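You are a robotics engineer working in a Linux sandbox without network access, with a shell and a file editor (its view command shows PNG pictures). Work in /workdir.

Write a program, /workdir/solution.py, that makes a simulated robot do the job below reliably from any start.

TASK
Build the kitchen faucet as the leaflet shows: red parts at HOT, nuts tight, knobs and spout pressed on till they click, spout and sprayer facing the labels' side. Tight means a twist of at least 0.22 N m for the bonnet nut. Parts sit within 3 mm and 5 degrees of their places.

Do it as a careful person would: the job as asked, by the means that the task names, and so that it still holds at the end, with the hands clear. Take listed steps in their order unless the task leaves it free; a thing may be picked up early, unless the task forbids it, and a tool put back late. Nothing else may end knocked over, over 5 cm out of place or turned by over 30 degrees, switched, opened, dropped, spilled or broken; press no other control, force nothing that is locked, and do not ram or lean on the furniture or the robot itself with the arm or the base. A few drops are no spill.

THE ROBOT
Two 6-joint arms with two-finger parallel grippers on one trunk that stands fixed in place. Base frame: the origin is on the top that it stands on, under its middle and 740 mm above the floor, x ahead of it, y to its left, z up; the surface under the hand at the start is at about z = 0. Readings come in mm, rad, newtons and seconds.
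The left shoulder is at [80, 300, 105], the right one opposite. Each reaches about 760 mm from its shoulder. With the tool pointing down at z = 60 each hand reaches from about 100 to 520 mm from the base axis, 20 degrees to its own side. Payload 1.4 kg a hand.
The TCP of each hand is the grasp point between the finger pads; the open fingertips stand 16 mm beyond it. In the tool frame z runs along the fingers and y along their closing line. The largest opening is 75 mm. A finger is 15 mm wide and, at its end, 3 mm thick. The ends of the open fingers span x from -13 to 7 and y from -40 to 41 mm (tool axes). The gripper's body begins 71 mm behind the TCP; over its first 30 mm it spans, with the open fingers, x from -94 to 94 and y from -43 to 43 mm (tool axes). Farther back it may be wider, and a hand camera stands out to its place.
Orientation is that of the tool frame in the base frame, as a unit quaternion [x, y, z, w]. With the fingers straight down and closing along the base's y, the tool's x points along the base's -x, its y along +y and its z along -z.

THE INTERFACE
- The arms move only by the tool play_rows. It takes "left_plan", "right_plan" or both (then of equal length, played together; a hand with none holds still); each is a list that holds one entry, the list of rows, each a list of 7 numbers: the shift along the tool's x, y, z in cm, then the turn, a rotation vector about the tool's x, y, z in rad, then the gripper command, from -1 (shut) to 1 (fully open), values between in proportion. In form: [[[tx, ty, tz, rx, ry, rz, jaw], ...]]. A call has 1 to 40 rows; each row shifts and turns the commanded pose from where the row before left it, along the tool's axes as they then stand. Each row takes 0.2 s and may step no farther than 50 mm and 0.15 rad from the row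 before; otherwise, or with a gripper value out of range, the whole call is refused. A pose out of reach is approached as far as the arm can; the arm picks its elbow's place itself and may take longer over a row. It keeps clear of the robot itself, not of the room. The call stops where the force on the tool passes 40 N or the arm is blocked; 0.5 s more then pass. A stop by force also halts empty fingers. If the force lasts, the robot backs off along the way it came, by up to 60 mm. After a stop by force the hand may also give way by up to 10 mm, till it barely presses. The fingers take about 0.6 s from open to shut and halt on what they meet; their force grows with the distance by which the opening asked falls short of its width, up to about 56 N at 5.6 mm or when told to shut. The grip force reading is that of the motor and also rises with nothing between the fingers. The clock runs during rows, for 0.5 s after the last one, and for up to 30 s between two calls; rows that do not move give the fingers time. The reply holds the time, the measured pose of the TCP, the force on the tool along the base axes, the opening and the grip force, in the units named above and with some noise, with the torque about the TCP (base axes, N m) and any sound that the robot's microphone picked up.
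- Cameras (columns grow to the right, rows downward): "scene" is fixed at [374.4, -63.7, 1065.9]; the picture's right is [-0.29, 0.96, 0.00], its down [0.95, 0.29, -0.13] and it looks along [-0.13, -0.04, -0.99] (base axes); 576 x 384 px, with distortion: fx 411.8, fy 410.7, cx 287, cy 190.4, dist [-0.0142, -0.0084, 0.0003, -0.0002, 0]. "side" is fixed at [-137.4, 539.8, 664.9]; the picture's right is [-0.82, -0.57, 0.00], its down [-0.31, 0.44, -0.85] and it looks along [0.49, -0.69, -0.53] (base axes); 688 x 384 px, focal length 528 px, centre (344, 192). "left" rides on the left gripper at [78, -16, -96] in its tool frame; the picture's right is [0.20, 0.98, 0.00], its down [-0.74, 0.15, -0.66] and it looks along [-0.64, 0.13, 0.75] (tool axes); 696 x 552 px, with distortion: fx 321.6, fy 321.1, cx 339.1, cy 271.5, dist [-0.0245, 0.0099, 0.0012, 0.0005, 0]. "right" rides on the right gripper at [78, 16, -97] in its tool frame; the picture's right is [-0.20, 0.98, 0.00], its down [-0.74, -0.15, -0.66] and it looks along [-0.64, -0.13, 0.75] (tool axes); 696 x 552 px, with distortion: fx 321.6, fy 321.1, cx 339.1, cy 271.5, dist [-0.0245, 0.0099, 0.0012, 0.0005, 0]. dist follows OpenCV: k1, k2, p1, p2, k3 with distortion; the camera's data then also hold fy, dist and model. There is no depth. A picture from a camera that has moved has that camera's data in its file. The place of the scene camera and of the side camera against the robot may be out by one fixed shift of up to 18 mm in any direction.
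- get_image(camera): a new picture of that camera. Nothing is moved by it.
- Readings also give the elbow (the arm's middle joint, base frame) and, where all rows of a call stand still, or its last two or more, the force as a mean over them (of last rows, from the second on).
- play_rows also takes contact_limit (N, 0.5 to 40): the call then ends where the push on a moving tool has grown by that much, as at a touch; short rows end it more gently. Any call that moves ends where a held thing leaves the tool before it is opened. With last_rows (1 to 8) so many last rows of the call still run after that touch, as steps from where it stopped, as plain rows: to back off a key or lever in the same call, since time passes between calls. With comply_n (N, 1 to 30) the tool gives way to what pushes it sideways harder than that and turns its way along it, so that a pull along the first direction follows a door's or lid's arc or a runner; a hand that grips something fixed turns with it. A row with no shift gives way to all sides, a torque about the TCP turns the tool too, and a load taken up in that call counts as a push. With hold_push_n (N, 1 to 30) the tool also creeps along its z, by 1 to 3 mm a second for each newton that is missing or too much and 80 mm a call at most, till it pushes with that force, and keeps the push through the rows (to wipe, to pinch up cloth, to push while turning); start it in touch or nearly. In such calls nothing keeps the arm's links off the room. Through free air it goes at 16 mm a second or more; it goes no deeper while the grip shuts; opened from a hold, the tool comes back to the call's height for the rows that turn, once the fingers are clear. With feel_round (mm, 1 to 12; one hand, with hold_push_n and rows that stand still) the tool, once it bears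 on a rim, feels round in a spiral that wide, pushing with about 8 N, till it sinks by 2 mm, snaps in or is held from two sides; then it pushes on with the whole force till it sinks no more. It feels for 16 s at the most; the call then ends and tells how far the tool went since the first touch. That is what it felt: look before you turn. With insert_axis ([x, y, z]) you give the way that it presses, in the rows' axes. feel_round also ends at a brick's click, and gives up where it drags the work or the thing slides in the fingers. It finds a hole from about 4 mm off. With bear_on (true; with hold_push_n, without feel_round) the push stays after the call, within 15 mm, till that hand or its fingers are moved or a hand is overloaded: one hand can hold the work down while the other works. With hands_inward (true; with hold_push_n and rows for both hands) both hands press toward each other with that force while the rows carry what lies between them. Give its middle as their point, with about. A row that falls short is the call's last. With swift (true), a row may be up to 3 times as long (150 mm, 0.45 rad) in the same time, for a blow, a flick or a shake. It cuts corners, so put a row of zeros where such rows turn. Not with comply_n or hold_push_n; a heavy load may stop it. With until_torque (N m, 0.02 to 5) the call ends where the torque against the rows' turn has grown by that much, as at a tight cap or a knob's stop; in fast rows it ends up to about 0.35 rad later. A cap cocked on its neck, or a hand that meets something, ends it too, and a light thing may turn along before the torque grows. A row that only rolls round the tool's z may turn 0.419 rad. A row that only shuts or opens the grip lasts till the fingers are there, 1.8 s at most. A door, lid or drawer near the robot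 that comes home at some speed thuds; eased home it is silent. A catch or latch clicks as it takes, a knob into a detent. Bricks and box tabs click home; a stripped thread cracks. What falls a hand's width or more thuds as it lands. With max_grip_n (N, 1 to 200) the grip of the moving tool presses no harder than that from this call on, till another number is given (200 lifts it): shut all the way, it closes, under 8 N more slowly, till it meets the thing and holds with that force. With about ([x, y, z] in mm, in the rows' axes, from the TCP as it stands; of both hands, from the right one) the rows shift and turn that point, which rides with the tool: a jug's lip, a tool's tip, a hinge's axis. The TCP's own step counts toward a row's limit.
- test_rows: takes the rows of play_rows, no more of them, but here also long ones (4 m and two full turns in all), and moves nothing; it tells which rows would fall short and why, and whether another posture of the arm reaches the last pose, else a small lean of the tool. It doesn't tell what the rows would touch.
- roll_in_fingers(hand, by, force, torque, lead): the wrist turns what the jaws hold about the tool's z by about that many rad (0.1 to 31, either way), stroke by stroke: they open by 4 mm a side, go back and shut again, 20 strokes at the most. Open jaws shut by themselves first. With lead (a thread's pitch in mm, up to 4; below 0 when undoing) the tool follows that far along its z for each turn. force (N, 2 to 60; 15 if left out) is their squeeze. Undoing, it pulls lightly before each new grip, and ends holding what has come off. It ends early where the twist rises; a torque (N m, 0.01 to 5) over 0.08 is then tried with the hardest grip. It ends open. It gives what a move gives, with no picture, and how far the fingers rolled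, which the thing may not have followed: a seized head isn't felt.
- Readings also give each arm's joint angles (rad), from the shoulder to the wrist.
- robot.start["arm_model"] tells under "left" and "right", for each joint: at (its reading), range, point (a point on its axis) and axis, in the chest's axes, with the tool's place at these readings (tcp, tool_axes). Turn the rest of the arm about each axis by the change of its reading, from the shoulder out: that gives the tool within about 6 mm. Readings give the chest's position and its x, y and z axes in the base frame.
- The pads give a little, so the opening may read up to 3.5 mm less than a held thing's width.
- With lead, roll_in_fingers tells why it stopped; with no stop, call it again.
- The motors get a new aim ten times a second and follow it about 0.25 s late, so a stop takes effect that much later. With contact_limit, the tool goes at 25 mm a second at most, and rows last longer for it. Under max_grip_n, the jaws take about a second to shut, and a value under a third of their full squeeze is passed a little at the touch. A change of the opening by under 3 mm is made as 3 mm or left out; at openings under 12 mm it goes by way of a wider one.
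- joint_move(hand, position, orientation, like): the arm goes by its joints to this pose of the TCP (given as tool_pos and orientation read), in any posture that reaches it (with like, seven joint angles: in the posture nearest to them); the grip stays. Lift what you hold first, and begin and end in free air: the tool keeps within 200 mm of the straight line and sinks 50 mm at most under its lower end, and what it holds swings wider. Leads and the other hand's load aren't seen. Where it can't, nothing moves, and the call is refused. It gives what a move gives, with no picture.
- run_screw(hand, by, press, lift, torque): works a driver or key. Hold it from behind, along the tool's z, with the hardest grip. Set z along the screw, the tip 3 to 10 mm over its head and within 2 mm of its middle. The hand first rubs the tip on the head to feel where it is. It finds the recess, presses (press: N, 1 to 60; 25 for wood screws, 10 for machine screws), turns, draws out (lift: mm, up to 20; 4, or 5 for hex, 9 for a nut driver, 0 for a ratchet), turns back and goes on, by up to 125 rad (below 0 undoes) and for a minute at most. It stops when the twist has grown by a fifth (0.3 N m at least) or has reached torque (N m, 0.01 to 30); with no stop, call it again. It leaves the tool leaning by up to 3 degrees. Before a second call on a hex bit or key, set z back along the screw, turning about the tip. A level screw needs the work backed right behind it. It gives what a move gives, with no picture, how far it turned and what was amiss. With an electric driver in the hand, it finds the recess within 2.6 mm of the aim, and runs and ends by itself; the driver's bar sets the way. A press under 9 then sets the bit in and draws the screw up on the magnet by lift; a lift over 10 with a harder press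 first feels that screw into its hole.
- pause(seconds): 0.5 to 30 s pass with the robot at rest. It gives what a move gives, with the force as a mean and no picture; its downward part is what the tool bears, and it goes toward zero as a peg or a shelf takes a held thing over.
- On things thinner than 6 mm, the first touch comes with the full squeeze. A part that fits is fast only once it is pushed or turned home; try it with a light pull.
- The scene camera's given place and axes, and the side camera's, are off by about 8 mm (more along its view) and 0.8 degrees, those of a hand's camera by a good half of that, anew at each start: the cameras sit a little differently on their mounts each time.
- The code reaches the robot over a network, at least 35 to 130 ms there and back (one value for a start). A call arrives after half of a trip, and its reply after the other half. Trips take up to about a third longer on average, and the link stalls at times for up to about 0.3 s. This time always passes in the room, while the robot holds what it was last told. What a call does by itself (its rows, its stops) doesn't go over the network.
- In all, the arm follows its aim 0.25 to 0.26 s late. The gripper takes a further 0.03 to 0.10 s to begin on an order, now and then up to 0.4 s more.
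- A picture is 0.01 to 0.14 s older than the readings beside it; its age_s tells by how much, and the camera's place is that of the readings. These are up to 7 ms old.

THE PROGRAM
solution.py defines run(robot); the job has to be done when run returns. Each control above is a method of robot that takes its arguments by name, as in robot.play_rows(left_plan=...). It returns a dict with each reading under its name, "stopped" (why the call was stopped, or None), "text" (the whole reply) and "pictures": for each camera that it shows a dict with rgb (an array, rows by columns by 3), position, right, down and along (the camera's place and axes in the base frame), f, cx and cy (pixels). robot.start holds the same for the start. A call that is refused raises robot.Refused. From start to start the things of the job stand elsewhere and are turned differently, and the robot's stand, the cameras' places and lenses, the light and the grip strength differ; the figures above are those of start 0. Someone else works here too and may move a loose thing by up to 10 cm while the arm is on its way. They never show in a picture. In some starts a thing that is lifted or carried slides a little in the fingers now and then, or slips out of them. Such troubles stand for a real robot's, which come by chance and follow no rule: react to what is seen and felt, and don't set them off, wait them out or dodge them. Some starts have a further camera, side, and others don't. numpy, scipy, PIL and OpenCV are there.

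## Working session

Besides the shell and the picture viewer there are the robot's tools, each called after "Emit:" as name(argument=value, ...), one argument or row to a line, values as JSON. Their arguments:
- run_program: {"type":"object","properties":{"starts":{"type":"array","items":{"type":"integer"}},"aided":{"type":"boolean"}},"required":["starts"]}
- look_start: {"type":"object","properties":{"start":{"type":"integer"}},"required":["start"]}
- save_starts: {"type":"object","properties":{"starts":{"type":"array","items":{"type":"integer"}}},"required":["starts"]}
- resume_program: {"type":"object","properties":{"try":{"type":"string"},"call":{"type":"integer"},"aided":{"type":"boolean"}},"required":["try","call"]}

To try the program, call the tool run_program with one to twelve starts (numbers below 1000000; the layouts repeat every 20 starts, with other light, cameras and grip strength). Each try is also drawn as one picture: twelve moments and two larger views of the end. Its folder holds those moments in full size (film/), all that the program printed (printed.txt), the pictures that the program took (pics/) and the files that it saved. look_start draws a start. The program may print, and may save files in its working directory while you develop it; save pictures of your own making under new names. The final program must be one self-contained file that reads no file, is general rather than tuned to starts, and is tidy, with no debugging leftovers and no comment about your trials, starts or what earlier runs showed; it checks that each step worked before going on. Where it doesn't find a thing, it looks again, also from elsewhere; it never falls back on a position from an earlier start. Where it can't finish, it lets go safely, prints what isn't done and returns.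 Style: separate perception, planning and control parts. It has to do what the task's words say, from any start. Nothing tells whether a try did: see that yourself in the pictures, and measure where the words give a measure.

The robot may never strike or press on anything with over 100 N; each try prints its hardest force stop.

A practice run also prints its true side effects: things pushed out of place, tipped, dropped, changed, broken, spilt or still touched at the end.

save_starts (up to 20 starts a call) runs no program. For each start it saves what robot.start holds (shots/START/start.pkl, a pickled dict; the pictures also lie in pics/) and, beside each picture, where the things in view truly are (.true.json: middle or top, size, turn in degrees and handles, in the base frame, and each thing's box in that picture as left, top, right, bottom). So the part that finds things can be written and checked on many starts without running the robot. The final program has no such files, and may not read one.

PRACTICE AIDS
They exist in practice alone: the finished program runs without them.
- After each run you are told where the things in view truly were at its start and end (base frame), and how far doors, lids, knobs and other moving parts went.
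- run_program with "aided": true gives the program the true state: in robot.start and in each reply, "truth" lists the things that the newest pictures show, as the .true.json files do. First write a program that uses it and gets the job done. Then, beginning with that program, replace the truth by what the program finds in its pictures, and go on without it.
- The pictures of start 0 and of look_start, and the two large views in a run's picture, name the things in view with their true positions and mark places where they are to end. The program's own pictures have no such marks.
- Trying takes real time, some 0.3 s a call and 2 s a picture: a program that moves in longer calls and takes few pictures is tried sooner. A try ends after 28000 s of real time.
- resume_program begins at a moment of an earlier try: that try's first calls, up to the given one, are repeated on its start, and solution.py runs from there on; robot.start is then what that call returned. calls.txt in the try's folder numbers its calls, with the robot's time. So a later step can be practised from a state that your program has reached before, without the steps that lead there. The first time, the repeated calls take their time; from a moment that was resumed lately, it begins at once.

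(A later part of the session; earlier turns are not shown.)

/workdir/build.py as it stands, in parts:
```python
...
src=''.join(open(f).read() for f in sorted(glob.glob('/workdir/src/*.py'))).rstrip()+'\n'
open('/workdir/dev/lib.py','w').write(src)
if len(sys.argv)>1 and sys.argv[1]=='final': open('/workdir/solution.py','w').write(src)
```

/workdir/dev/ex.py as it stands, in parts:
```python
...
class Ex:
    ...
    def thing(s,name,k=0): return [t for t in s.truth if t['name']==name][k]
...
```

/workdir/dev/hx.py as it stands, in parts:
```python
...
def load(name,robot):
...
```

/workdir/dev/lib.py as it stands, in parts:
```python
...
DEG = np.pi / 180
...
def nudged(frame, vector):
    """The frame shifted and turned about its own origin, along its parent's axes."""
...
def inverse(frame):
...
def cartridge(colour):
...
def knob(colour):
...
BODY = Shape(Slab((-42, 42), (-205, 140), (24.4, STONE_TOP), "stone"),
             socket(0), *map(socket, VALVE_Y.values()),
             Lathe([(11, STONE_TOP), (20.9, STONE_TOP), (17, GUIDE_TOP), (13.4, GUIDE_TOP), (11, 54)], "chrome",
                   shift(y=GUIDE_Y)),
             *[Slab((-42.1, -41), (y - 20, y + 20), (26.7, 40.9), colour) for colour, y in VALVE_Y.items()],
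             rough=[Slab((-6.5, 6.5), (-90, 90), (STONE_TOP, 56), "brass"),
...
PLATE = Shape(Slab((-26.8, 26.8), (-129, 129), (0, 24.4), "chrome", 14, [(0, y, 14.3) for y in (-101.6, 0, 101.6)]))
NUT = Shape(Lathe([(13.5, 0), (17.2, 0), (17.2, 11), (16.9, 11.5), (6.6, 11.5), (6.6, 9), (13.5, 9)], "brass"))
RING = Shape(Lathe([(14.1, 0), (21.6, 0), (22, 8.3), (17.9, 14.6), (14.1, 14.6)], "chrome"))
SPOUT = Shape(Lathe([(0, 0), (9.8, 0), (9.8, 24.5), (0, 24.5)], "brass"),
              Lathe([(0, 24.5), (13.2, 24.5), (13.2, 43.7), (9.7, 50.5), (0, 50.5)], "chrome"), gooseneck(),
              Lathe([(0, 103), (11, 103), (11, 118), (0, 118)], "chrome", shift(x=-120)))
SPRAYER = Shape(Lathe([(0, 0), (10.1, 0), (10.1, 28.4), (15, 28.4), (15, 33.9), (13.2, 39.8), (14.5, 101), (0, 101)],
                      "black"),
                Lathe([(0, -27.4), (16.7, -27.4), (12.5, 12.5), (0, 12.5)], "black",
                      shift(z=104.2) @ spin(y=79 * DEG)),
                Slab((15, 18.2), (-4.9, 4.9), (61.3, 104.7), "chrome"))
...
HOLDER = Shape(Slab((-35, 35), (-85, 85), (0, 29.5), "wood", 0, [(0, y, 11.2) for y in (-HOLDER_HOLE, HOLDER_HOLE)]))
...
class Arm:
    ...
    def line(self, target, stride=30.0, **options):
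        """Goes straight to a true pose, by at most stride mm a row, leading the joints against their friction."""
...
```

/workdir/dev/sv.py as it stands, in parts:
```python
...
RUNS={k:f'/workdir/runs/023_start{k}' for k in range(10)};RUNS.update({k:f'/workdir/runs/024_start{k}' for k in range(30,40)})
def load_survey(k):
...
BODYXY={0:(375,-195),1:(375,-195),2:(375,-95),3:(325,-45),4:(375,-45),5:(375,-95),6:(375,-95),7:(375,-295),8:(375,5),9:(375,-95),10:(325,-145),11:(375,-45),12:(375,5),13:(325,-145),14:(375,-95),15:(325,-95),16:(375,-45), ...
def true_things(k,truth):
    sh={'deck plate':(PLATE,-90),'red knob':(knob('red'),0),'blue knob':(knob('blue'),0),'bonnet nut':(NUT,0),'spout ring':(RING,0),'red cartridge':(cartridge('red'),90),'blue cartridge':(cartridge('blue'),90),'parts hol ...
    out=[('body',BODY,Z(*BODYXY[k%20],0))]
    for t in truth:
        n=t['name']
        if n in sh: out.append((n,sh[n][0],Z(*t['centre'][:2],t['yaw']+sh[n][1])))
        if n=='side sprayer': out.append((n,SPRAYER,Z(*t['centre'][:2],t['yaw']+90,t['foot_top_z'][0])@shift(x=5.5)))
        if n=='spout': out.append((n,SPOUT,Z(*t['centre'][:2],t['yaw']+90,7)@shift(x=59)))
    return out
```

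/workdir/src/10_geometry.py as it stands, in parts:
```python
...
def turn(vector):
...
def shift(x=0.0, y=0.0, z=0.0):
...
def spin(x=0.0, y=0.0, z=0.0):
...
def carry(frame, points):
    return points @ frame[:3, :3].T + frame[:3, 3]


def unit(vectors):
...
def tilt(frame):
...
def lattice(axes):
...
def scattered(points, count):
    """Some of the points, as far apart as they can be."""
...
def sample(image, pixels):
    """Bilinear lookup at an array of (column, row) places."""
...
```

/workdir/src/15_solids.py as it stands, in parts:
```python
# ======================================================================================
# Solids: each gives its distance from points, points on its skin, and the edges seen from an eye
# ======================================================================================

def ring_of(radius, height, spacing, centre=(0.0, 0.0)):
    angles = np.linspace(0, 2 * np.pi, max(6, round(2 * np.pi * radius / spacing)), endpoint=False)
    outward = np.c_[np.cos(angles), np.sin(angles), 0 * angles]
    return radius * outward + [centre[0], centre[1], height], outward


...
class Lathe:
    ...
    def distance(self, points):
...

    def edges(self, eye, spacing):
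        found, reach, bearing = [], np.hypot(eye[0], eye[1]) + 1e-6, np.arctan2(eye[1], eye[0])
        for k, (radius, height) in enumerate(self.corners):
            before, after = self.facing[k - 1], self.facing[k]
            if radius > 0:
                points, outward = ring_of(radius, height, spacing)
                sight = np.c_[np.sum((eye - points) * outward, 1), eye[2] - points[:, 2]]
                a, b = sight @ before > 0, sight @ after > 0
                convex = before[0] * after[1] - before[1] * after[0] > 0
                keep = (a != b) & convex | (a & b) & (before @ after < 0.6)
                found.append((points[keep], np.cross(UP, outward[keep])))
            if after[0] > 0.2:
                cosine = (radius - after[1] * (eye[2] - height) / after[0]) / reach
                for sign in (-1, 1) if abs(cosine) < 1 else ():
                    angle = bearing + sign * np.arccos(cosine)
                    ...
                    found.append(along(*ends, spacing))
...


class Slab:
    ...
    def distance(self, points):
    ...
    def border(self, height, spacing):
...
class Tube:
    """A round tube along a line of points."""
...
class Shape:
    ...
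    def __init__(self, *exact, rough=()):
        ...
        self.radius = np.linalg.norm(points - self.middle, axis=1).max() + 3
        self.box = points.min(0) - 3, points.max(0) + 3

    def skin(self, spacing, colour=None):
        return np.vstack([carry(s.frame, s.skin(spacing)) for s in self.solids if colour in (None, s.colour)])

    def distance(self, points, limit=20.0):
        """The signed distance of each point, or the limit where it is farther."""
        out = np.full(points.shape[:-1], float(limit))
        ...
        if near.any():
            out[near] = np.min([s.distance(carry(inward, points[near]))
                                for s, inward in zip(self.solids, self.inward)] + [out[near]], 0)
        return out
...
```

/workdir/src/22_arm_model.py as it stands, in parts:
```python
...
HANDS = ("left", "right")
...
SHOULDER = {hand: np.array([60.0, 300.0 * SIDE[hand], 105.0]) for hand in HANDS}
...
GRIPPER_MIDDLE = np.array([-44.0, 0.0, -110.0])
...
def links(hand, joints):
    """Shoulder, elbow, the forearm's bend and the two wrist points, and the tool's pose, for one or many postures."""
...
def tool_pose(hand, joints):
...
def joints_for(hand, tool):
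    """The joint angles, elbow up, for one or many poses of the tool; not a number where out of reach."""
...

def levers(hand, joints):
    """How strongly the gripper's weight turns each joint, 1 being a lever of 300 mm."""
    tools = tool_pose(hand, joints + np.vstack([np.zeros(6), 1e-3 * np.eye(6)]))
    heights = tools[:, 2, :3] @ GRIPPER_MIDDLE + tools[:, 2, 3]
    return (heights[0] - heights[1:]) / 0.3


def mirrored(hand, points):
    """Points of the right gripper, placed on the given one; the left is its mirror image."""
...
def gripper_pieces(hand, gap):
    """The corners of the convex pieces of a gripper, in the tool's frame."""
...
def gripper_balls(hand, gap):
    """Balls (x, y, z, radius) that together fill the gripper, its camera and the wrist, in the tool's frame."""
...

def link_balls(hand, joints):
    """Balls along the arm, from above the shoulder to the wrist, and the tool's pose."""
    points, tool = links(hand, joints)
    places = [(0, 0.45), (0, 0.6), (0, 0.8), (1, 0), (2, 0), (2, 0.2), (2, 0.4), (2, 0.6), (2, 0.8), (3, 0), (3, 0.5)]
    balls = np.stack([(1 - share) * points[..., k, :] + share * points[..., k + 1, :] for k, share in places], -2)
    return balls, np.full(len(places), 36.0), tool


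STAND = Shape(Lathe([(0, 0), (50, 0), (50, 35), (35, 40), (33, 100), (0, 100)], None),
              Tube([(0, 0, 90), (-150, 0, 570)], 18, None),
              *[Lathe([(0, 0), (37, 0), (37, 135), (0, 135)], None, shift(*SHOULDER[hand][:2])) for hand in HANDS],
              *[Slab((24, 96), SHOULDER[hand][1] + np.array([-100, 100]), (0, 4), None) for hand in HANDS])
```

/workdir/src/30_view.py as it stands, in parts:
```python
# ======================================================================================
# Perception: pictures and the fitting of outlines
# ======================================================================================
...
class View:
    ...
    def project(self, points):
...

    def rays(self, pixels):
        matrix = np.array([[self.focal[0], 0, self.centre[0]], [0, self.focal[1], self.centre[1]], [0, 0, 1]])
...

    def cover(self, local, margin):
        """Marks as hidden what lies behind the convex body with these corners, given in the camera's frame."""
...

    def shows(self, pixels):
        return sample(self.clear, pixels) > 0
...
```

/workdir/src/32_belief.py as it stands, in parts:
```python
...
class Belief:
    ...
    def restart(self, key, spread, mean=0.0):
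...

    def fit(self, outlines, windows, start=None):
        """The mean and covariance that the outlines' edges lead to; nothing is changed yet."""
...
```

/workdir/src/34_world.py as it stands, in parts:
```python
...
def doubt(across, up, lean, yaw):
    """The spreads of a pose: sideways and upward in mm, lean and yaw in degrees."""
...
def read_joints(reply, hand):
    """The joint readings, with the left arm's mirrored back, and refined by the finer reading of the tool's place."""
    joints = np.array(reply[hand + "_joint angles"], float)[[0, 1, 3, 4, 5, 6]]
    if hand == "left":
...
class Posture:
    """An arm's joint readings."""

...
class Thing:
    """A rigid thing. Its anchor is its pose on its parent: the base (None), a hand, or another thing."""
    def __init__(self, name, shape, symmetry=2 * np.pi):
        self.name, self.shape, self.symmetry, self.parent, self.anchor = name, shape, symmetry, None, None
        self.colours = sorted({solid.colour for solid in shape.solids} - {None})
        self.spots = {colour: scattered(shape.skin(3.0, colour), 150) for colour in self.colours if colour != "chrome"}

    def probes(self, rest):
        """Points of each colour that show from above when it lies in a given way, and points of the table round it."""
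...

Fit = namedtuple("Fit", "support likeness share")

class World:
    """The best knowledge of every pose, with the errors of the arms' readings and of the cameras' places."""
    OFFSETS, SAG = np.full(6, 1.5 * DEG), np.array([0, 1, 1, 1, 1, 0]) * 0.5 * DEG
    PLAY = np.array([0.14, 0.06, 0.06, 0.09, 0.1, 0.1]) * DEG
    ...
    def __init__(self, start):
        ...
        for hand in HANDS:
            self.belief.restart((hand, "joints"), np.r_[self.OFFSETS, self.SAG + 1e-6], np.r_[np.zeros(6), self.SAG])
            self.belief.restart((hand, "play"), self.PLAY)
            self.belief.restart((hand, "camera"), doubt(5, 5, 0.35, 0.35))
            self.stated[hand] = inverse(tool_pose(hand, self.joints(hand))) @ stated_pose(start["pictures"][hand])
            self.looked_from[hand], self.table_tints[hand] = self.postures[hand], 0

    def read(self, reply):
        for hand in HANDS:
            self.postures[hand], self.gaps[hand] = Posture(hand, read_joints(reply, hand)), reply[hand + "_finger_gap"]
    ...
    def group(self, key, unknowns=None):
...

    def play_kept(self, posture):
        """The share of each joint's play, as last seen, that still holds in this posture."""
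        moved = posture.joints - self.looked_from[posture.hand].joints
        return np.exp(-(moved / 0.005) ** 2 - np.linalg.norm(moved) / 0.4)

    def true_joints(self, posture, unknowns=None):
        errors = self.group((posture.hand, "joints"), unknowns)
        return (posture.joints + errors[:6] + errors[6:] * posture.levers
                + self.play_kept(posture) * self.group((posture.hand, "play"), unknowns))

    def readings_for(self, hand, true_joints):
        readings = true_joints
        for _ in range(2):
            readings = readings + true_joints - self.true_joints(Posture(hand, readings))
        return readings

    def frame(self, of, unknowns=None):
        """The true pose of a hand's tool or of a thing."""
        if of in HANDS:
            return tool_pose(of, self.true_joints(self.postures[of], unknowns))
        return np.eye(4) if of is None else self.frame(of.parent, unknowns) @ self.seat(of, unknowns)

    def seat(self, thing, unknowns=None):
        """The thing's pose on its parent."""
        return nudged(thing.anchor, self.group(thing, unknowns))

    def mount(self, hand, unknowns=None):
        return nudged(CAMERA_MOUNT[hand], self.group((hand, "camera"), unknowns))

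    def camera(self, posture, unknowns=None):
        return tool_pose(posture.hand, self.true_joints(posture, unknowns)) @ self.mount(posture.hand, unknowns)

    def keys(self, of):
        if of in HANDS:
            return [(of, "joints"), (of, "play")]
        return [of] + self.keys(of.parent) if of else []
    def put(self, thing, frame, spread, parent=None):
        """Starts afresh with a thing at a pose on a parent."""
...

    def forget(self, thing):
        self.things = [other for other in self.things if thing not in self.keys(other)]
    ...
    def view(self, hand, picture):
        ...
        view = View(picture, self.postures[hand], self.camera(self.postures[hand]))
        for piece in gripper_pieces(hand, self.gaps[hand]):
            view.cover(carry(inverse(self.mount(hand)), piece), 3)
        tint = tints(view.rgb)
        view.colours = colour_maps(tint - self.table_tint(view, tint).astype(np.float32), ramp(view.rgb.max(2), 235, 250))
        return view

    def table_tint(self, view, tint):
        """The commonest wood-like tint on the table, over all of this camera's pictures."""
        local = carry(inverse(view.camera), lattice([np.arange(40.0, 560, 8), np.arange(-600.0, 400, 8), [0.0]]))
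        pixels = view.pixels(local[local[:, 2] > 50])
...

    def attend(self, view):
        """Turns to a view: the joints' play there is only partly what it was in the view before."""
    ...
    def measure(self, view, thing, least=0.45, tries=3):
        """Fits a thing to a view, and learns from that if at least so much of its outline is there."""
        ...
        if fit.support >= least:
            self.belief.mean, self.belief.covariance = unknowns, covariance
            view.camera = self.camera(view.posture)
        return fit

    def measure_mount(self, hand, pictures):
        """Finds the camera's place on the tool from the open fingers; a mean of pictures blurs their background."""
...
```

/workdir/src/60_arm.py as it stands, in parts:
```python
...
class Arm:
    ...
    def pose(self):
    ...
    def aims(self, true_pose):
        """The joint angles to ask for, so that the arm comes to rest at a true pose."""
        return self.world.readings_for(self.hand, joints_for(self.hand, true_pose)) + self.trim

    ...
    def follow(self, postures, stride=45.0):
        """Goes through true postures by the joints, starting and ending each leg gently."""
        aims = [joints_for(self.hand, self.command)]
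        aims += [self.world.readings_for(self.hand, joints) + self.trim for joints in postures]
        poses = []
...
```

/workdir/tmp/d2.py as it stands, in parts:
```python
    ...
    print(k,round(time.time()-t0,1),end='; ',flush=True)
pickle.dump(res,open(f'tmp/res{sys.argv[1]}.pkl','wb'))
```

```bash
cd /workdir
python3 - <<'E'
s=open('/workdir/src/22_arm_model.py').read()
old=s[s.index('def levers('):s.index('def mirrored(')]
s=s.replace(old,'''def levers(hand, joints):
    """How strongly the gripper's weight turns each joint, 1 being a lever of 300 mm."""
    tools = tool_pose(hand, joints[..., None, :] + np.vstack([np.zeros(6), 1e-3 * np.eye(6)]))
    heights = tools[..., 2, :3] @ GRIPPER_MIDDLE + tools[..., 2, 3]
    return (heights[..., :1] - heights[..., 1:]) / 0.3


''')
open('/workdir/src/22_arm_model.py','w').write(s)
s=open('/workdir/src/34_world.py').read()
s=s.replace("OFFSETS, SAG = np.full(6, 1.5 * DEG), np.array([0, 1, 1, 1, 1, 0]) * 0.5 * DEG","OFFSETS, SAG = np.array([0.6, 0.7, 1.1, 1.8, 1.5, 3.0]) * DEG, np.array([0, 1, 1, 1, 1, 0]) * 0.5 * DEG")
s=s.replace('''np.r_[self.OFFSETS, self.SAG + 1e-6], np.r_[np.zeros(6), self.SAG])
''','''np.r_[self.OFFSETS, self.SAG / 2 + 1e-6], np.r_[np.zeros(6), self.SAG])
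            self.belief.restart((hand, "base"), doubt(15, 8, 0.35, 0.01), [0, 0, 0, 0, -0.75 * DEG, 0])
''')
s=s.replace('''self.table_tints[hand] = self.postures[hand], 0
''','''self.table_tints[hand] = self.postures[hand], 0
        for hand in HANDS:
            self.belief.learn(lambda x: self.frame(hand, x)[:3, 3], start[hand + "_tool_pos"], 2.0)
''')
old=s[s.index('    def play_kept('):s.index('    def seat(')]
s=s.replace(old,'''    def play_kept(self, posture):
        """The share of each joint's play, as last seen, that still holds in this posture."""
        moved = posture.joints - self.looked_from[posture.hand].joints
        return np.exp(-(moved / 0.005) ** 2 - np.linalg.norm(moved, axis=-1, keepdims=True) / 0.4)

    def joint_errors(self, posture, unknowns=None):
        errors, play = self.group((posture.hand, "joints"), unknowns), self.group((posture.hand, "play"), unknowns)
        return errors[:6] + errors[6:] * posture.levers + self.play_kept(posture) * play

    def footing(self, hand, unknowns=None):
        """How the whole arm is displaced from where its readings have it."""
        return nudged(pose(SHOULDER[hand]), self.group((hand, "base"), unknowns)) @ pose(-SHOULDER[hand])

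    def tool(self, posture, unknowns=None):
        """The tool's true pose at one or many sets of readings."""
        joints = posture.joints + self.joint_errors(posture, unknowns)
        return self.footing(posture.hand, unknowns) @ tool_pose(posture.hand, joints)

    def readings_for(self, hand, tool):
        """The joint readings at one or many true poses of the tool."""
        joints = joints_for(hand, inverse(self.footing(hand)) @ tool)
        return joints - self.joint_errors(Posture(hand, joints - self.joint_errors(Posture(hand, joints))))

    def frame(self, of, unknowns=None):
        """The true pose of a hand's tool or of a thing."""
        if of in HANDS:
            return self.tool(self.postures[of], unknowns)
        return np.eye(4) if of is None else self.frame(of.parent, unknowns) @ self.seat(of, unknowns)

''')
s=s.replace("return tool_pose(posture.hand, self.true_joints(posture, unknowns)) @ self.mount","return self.tool(posture, unknowns) @ self.mount")
s=s.replace('return [(of, "joints"), (of, "play")]','return [(of, "base"), (of, "joints"), (of, "play")]')
s=s.replace('''    """An arm's joint readings."""''','''    """One or many sets of an arm's joint readings."""''')
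open('/workdir/src/34_world.py','w').write(s)
s=open('/workdir/src/32_belief.py').read()
s=s.replace('''    def fit(self''','''    def learn(self, predict, observed, noise):
        """Takes in that a function of the unknowns was observed to have these values."""
        expected = predict(self.mean)
        slopes = np.array([predict(self.mean + step) - expected for step in 1e-4 * np.eye(len(self.mean))]).T / 1e-4
        cross = self.covariance @ slopes.T
        gain = cross @ np.linalg.inv(slopes @ cross + np.diag(np.broadcast_to(noise, expected.shape) ** 2))
        self.mean, self.covariance = self.mean + gain @ (observed - expected), self.covariance - gain @ cross.T

    def fit(self''')
open('/workdir/src/32_belief.py','w').write(s)
s=open('/workdir/src/60_arm.py').read()
s=s.replace("self.world.readings_for(self.hand, joints_for(self.hand, true_pose))","self.world.readings_for(self.hand, true_pose)")
s=s.replace("aims += [self.world.readings_for(self.hand, joints) + self.trim for joints in postures]","aims += [joints + self.trim for joints in postures]").replace("Goes through true postures","Goes through postures")
open('/workdir/src/60_arm.py','w').write(s)
E
python3 build.py; export OMP_NUM_THREADS=1 OPENBLAS_NUM_THREADS=1; python3 tmp/d2.py 0 > tmp/o0 2>&1 & python3 tmp/d2.py 1 > tmp/o1 2>&1; wait; tail -n 3 tmp/o0 tmp/o1; echo; python3 tmp/d3.py
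```

```text
==> tmp/o0 <==
0 12.6; 2 13.6; 4 13.0; 6 13.1; 8 12.5; 30 12.0; 32 11.7; 34 11.5; 36 11.8; 38 13.0; 
==> tmp/o1 <==
1 11.9; 3 12.8; 5 12.5; 7 12.2; 9 13.5; 31 12.4; 33 11.5; 35 12.4; 37 12.1; 39 12.8; 
plate missing [1] err [1.6 4.4]
   true  4:0.75/0.58/0.70/4.4 35:0.74/0.64/0.70/4.5 7:0.77/0.69/0.70/3.2 0:0.74/0.70/0.70/4.7 6:0.80/0.71/0.70/5.7
   false 37:0.73/0.58/0.70/2.6@352,293 3:0.73/0.58/0.70/2.5@286,345 9:0.74/0.57/0.70/2.4@355,294 5:0.74/0.55/0.70/2.5@357,291
holder missing [] err [ 2.1 15.3]
   true  6:0.47/0.49/0.37/2.3 39:0.65/0.54/0.62/1.9 38:0.56/0.56/0.62/3.4 37:0.67/0.68/0.58/2.3 33:0.66/0.72/0.54/1.9
   false 7:0.66/0.47/0.74/1.3@349,-542 31:0.58/0.46/0.68/1.4@229,-287 0:0.65/0.43/0.70/1.4@248,-451 9:0.57/0.50/0.63/1.7@243,-303
rk missing [] err [1.8 8. ]
   true  8:0.57/0.89/0.53/4.9 0:0.47/0.93/0.56/2.9 5:0.63/0.90/0.60/5.9 38:0.59/0.87/0.63/4.9 4:0.58/0.90/0.63/4.1
   false 38:0.43/0.03/0.70/0.0@184,332 7:0.41/0.01/0.70/0.0@148,396 0:0.42/0.41/0.08/0.0@3,272 32:0.42/0.19/0.29/0.1@732,296
bk missing [] err [1.7 8.6]
   true  5:0.75/0.90/0.61/6.2 4:0.68/0.91/0.63/3.0 38:0.75/0.92/0.62/3.6 8:0.70/0.88/0.68/4.0 34:0.74/0.90/0.67/4.4
   false 38:0.43/0.03/0.70/0.0@184,332 7:0.41/0.01/0.70/0.0@148,396 0:0.42/0.41/0.08/0.0@3,272 32:0.42/0.19/0.29/0.1@732,296
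nut missing [] err [1.5 7.5]
   true  4:0.76/0.86/0.80/4.0 8:0.78/0.90/0.80/5.1 1:0.86/0.85/0.85/6.0 38:0.85/0.89/0.82/5.1 35:0.82/0.88/0.84/6.0
   false 0:0.54/0.33/0.45/1.0@216,556 0:0.65/0.34/0.42/1.6@216,476 39:0.58/0.38/0.37/2.0@216,472 1:0.59/0.35/0.40/2.0@212,472
rc missing [] err [1.8 8.4]
   true  4:0.45/0.54/0.51/6.0 37:0.49/0.66/0.53/3.4 1:0.56/0.68/0.54/6.0 7:0.44/0.67/0.57/2.4 6:0.56/0.64/0.61/5.6
   false 5:0.45/0.04/0.70/0.0@196,328 38:0.44/0.09/0.24/0.1@200,-352 39:0.44/0.06/0.23/0.1@200,320 33:0.44/0.24/0.00/0.1@112,304
bc missing [4, 30] err [1.9 7.5]
   true  32:0.46/0.00/0.00/0.0 6:0.46/0.55/0.42/6.9 1:0.48/0.55/0.45/6.0 39:0.47/0.59/0.48/5.7 7:0.46/0.66/0.44/5.2
   false 5:0.45/0.04/0.70/0.0@196,328 38:0.44/0.09/0.24/0.1@200,-352 39:0.44/0.06/0.23/0.1@200,320 33:0.44/0.24/0.00/0.1@112,304
ring missing [4, 7, 30] err [1.5 7.5]
   true  1:0.83/0.48/0.70/2.0 31:0.73/0.57/0.70/6.1 35:0.65/0.59/0.70/0.6 2:0.76/0.60/0.70/1.9 38:0.78/0.60/0.70/2.9
   false 7:0.65/0.37/0.70/1.0@440,-656 5:0.66/0.31/0.70/2.0@204,-356 1:0.66/0.30/0.70/4.0@530,82 0:0.67/0.28/0.70/2.8@532,332
spr missing [1, 3, 4, 6, 9, 30, 32, 33, 34, 35, 36, 37, 38, 39] err [5.5 6.7]
   true  5:0.84/0.31/0.51/1.3 31:0.83/0.44/0.66/2.6 0:0.92/0.39/0.72/1.7 7:0.89/0.51/0.85/1.2 2:0.83/0.67/0.79/2.6
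   false 3:0.77/0.63/0.83/0.4@295,559 3:0.80/0.41/0.90/3.5@8,12 7:0.79/0.34/0.96/2.9@7,-2 1:0.76/0.38/0.91/2.8@7,10
```

```bash
cd /workdir; python3 - <<'E'
s=open('/workdir/src/34_world.py').read()
old=s[s.index('    def probes('):s.index('Fit = namedtuple')]
s=s.replace(old,'\n').replace('\n\n\n\nFit','\n\n\nFit')
s=s.replace('''        self.colours = sorted({solid.colour for solid in shape.solids} - {None})
        self.spots = {colour: scattered(shape.skin(3.0, colour), 150) for colour in self.colours if colour != "chrome"}
''','''        self.spots = {colour: scattered(shape.skin(3.0, colour), 150) for colour in shape.colours if colour != "chrome"}
''')
s=s.replace('''        for piece in gripper_pieces(hand, self.gaps[hand]):
            view.cover(carry(inverse(self.mount(hand)), piece), 3)
''','''        for piece in gripper_pieces(hand, self.gaps[hand]):
            view.cover(view.clear, carry(self.frame(hand), piece), 3)
        for other in HANDS:
            centres, radii = link_balls(other, self.joints(other))
            if other != hand:
                centres, radii = arm_balls(other, self.joints(other), self.frame(other), self.gaps[other])
            for centre, radius in zip(centres[radii > 10], radii[radii > 10]):
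                view.cover(view.clear, centre + (radius + 10) * BALL, 1)
''')
s=s.replace('''    def attend(''','''    def unexplained(self, view):
        """A mask of the view's pixels that show neither the robot nor a known thing."""
        mask = view.clear.copy()
        for shape, frame in [(STAND, np.eye(4))] + [(thing.shape, self.frame(thing)) for thing in self.things]:
            for piece in shape.pieces:
                view.cover(mask, carry(frame, piece), 2)
        return mask

    def attend(''')
s=s.replace('''    def forget(''','''    def state(self):
        return self.belief.mean.copy(), self.belief.covariance.copy(), dict(self.looked_from)

    def restore(self, state):
        self.belief.mean, self.belief.covariance, self.looked_from = (part.copy() for part in state)

    def forget(''')
s=s.replace('''            self.belief.mean, self.belief.covariance = unknowns, covariance
            view.camera = self.camera(view.posture)
''','''            self.belief.mean, self.belief.covariance = unknowns, covariance
''')
open('/workdir/src/34_world.py','w').write(s)

s=open('/workdir/src/30_view.py').read()
old=s[s.index('    def cover('):s.index('    def shows(')]
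s=s.replace(old,'''    def cover(self, mask, corners, margin):
        """Clears in a mask what lies behind the convex body with these corners."""
        local = carry(inverse(self.camera), corners)
        local = local[local[:, 2] > 5]
        if len(local) > 2:
            hull = cv2.convexHull(np.round(self.pixels(local)).astype(np.int32))
            cv2.fillConvexPoly(mask, hull, 0)
            cv2.polylines(mask, [hull], True, 0, 2 * margin)

''')
old=s[s.index('    def rays('):s.index('    def cover(')]
s=s.replace(old,'')
open('/workdir/src/30_view.py','w').write(s)

s=open('/workdir/src/15_solids.py').read()
s=s.replace('''        self.box = points.min(0) - 3, points.max(0) + 3
''','''        self.box = points.min(0) - 3, points.max(0) + 3
        self.colours = sorted({solid.colour for solid in self.solids} - {None})
        self.pieces = [carry(solid.frame, piece) for solid in self.solids for piece in solid.pieces()]
''')
s=s.replace('''    def distance(self, points, limit=20.0):
        """The signed distance of each point, or the limit where it is farther."""''','''    def distance(self, points, limit=20.0, colour=None):
        """The signed distance of each point, or the limit where it is farther."""''')
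s=s.replace('''            out[near] = np.min([s.distance(carry(inward, points[near]))
                                for s, inward in zip(self.solids, self.inward)] + [out[near]], 0)''','''            out[near] = np.min([s.distance(carry(inward, points[near])) for s, inward in zip(self.solids, self.inward)
                                if colour in (None, s.colour)] + [out[near]], 0)''')
s=s.replace('''    def edges(self, eye, spacing):
        found, reach''','''    def pieces(self):
        return [np.vstack([ring_of(r, z, 0.4 * r)[0] for r, z in self.corners if r])]

    def edges(self, eye, spacing):
        found, reach''')
s=s.replace('''    def edges(self, eye, spacing):
        found = [self.border''','''    def pieces(self):
        return [np.vstack([self.border(height, 2.0)[0] for height in self.z])]

    def edges(self, eye, spacing):
        found = [self.border''')
s=s.replace('''    def edges(self, eye, spacing):
        middles, directions = self.core''','''    def pieces(self):
        return [np.vstack([a + self.radius * BALL, b + self.radius * BALL]) for a, b in zip(self.line, self.line[1:])]

    def edges(self, eye, spacing):
        middles, directions = self.core''')
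s=s.replace('''def ring_of(''','''BALL = unit(np.array([corner for corner in lattice([(-1, 0, 1)] * 3) if corner.any()], float))


def ring_of(''')
s=s.replace('Solids: each gives its distance from points, points on its skin, and the edges seen from an eye','Solids: each gives its distance from points, its skin, its convex pieces and the edges seen from an eye')
open('/workdir/src/15_solids.py','w').write(s)

s=open('/workdir/src/22_arm_model.py').read()
old=s[s.index('def link_balls('):s.index('STAND = ')]
s=s.replace(old,'''def link_balls(hand, joints):
    """Balls along the arm, from above the shoulder to the wrist: their centres and radii."""
    points = links(hand, joints)[0]
    places = [(0, 0.45), (0, 0.6), (0, 0.8), (1, 0), (2, 0), (2, 0.2), (2, 0.4), (2, 0.6), (2, 0.8), (3, 0), (3, 0.5)]
    centres = [(1 - share) * points[..., k, :] + share * points[..., k + 1, :] for k, share in places]
    return np.stack(centres, -2), np.full(len(places), 36.0)


def arm_balls(hand, joints, tool, gap):
    """The balls of the arm and then those of its gripper."""
    (on_links, thick), (on_tool, thin) = link_balls(hand, joints), gripper_balls(hand, gap)
    return np.concatenate([on_links, carry(tool, on_tool)], -2), np.r_[thick, thin]


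''')
s=s.replace('Tube([(0, 0, 90), (-150, 0, 570)], 18, None)','Tube(np.linspace((0, 0, 90), (-150, 0, 570), 7), 18, None)')
open('/workdir/src/22_arm_model.py','w').write(s)
s=open('/workdir/src/10_geometry.py').read()
s=s.replace('''    return points @ frame[:3, :3].T + frame[:3, 3]''','''    """The points moved by a frame, or by each of many frames."""
    return points @ np.swapaxes(frame[..., :3, :3], -1, -2) + (frame[:3, 3] if frame.ndim == 2 else frame[..., None, :3, 3])''')
open('/workdir/src/10_geometry.py','w').write(s)
E
cat > src/36_find.py <<'E'


# ======================================================================================
# Perception: finding things on the table
# ======================================================================================

def probes_of(shape, rest):
    """For a shape that lies in a given way: points well inside each colour, of the air beside it and of the table."""
    spacing = np.clip(shape.radius / 30, 1.0, 3.0)
    grid = lattice([np.arange(low - 9, high + 9, spacing) for low, high in zip(*shape.box)])
    depths = {colour: shape.distance(grid, 1.0, colour) for colour in shape.colours}
    main = max(depths, key=lambda colour: np.sum(depths[colour] < 0))
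    probes = {colour: grid[depth < 0.6 * max(depth.min(), -5)] for colour, depth in depths.items()
              if np.sum(depth < 0) > 0.04 * np.sum(depths[main] < 0)}
    probes = {colour: scattered(carry(rest, points[::1 + len(points) // 2000]), 20) for colour, points in probes.items()}
    skin = carry(rest, shape.skin(4.0))
    ground = lattice([np.arange(a - 12, b + 12, 3.0) for a, b in zip(skin.min(0)[:2], skin.max(0)[:2])] + [[0.0]])
    room, nearest = cKDTree(skin[:, :2]).query(ground[:, :2])
    beside = (room > 6) & (room < 10)
    air = scattered(np.c_[ground[beside, :2], skin[nearest[beside], 2]], 24)
    return {**probes, "not " + main: air, "table": scattered(ground[beside], 24)}


class TopMap:
    """The colours of some views, laid onto level planes over the table. Known things are left out."""
    CELL, CORNER, COUNTS, BORDER = 4.0, np.array([-40.0, -740.0]), (200, 330), 64
    PLACES = (lattice([np.arange(n) for n in COUNTS]) * CELL + CORNER).reshape(*COUNTS, 2)

    def __init__(self, world, views):
        self.views, self.pixels, self.layers = views, {}, {}
        for view in views:
            view.camera = world.camera(view.posture)
        self.masks = [world.unexplained(view) for view in views]

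    def samples(self, colour, height):
        """For each view the likeness to a colour at a plane's cells, and which of them it shows."""
        if height not in self.pixels:
            places = np.dstack([self.PLACES, np.full(self.COUNTS, height)]).astype(np.float32)
            self.pixels[height] = [view.project(places).astype(np.float32) for view in self.views]
        return [(sample(view.colours[colour], pixels), sample(mask, pixels) > 0)
                for view, mask, pixels in zip(self.views, self.masks, self.pixels[height])]

    def layer(self, colour, height):
        key = colour, 12.0 * round(height / 12)
        if key not in self.layers:
            total, count = 0.03, 0.2
            for likeness, shown in self.samples(colour.split()[-1], key[1]):
                total, count = total + shown * (1 - likeness if " " in colour else likeness), count + shown
            self.layers[key] = np.pad((total / count).astype(np.float32), self.BORDER)
        return self.layers[key]

    def agreement(self, probes, rotation):
        """For each cell, how well the colours fit a thing that stands there with this rotation."""
        total = np.zeros(self.COUNTS, np.float32)
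        for colour, points in probes.items():
            points, share = points @ rotation.T, np.zeros(self.COUNTS, np.float32)
            for (i, j), height in zip(np.round(points[:, :2] / self.CELL).astype(int) + self.BORDER, points[:, 2]):
                share += self.layer(colour, height)[i:i + self.COUNTS[0], j:j + self.COUNTS[1]]
            total += np.log(share / len(points) + (0.3 if colour == "table" else 0.03))
        return np.exp(total / len(probes))

    def candidates(self, thing, rest, allowed, count):
        """The likeliest poses of a thing that lies on the table in a given way, with their merits."""
        probes = probes_of(thing.shape, rest)
        reach = max(np.linalg.norm(points[:, :2], axis=1).max() for points in probes.values())
        period = thing.symmetry if tilt(rest) < 0.1 else 2 * np.pi
        yaws = np.arange(0, period, np.clip(10 / reach, 4 * DEG, 30 * DEG)) if period else [0.0]
        merits = np.array([self.agreement(probes, turn((0, 0, yaw))) for yaw in yaws]) * allowed
        best, found = merits.max(0), []
        for _ in range(count):
            cell = np.unravel_index(best.argmax(), best.shape)
            frame = shift(*self.PLACES[cell]) @ spin(z=yaws[merits[(slice(None), *cell)].argmax()]) @ rest
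            found.append((best[cell], frame))
            best[np.linalg.norm(self.PLACES - self.PLACES[cell], axis=2) < 24] = 0
        return found
E
python3 build.py
cat > tmp/d8.py <<'E'
import sys,copy,functools;sys.path.insert(0,'/workdir/dev')
from sv import *
_p=lib.probes_of;C={}
lib.probes_of=lambda s,r:C.setdefault(id(s),None) or C.__setitem__(id(s),_p(s,r)) or C[id(s)]
K={'body':(BODY,2*np.pi),'parts holder':(HOLDER,np.pi),'spout':(SPOUT,2*np.pi),'deck plate':(PLATE,np.pi),'side sprayer':(SPRAYER,2*np.pi),'red knob':(knob('red'),0),'blue knob':(knob('blue'),0),'red cartridge':(cartridge('red'),0),'blue cartridge':(cartridge('blue'),0),'bonnet nut':(NUT,0),'spout ring':(RING,0)}
T={n:Thing(n,*a) for n,a in K.items()};res=[]
for k in list(RUNS)[int(sys.argv[1])::2]:
    st,D,truth=load_survey(k);W=World(st);t0=time.time();TT=true_things(k,truth)
    [W.measure_mount(h,[r['pictures'][h] for g,r in D if g==h]) for h in HANDS]
    V=[]
    for h,r in D: W.read(r) if h+'_joint angles' in r else None;V.append(W.view(h,r['pictures'][h]))
    V=[V[i] for i in (5,4,6,7,0,1,2,3)]
    for n,t in T.items():
        tr=[F for m,_,F in TT if m==n];M=TopMap(W,V if n!='body' else V[:4])
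        c=M.candidates(t,shift(z=7*(n=='spout')),1,6)
        e=[min(np.linalg.norm((F-G)[:2,3]) for G in tr) for m,F in c];good=[i for i,x in enumerate(e) if x<(12 if n!='body' else 30)]
        res.append((k,n,good[0] if good else 9,c[good[0]][0] if good else 0,max([(m,*F[:2,3]) for (m,F),x in zip(c,e) if x>45],default=(0,0,0))))
        W.put(t,tr[0],doubt(5 if n!='body' else 20,.05,.05,4));[W.measure(v,t) for v in V]
    print(k,round(time.time()-t0,1),end='; ',flush=True)
pickle.dump(res,open(f'tmp/res{sys.argv[1]}.pkl','wb'))
E
cat > tmp/d9.py <<'E'
import pickle,numpy as np
res=sum([pickle.load(open(f'/workdir/tmp/res{i}.pkl','rb')) for i in (0,1)],[])
for n in dict.fromkeys(r[1] for r in res):
    R=[r for r in res if r[1]==n];print(n,'ranks',{r[0]:r[2] for r in R if r[2]},'true',np.percentile([r[3] for r in R if r[3]],[0,50]).round(2),'false',' '.join('%d:%.2f@%.0f,%.0f'%(r[0],*r[4]) for r in sorted(R,key=lambda r:-r[4][0])[:3]))
E
export OMP_NUM_THREADS=1 OPENBLAS_NUM_THREADS=1; python3 tmp/d8.py 0 > tmp/o0 2>&1 & python3 tmp/d8.py 1 > tmp/o1 2>&1; wait; tail -n 5 tmp/o0; echo; python3 tmp/d9.py
```

```text
0 6.2; 2 5.8; 4 5.8; 6 6.0; 8 6.1; 30 5.8; 32 6.0; 34 5.6; 36 5.7; 38 5.7; 
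body ranks {} true [0.61 0.74] false 32:0.76@388,60 38:0.76@372,8 35:0.74@320,-156
parts holder ranks {4: 9, 6: 9} true [0.74 0.8 ] false 30:0.78@336,-440 7:0.76@264,-536 5:0.75@452,-408Traceback (most recent call last):
  File "/workdir/tmp/d9.py", line 4, in <module>
    R=[r for r in res if r[1]==n];print(n,'ranks',{r[0]:r[2] for r in R if r[2]},'true',np.percentile([r[3] for r in R if r[3]],[0,50]).round(2),'false',' '.join('%d:%.2f@%.0f,%.0f'%(r[0],*r[4]) for r in sorted(R,key=lambda r:-r[4][0])[:3]))
                                                                                        ~~~~~~~~~~~~~^^^^^^^^^^^^^^^^^^^^^^^^^^^^^^^^^^
    return _quantile_unchecked(
        a, q, axis, out, overwrite_input, method, keepdims, weights)
    return _ureduce(a,
                    func=_quantile_ureduce_func,
    ...<5 lines>...
                    overwrite_input=overwrite_input,
                    method=method)
    r = func(a, **kwargs)
    result = _quantile(arr,
                       quantiles=q,
    ...<2 lines>...
                       out=out,
                       weights=wgt)
    slices_having_nans = np.isnan(arr[-1, ...])
                                  ~~~^^^^^^^^^
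IndexError: index -1 is out of bounds for axis 0 with size 0
```

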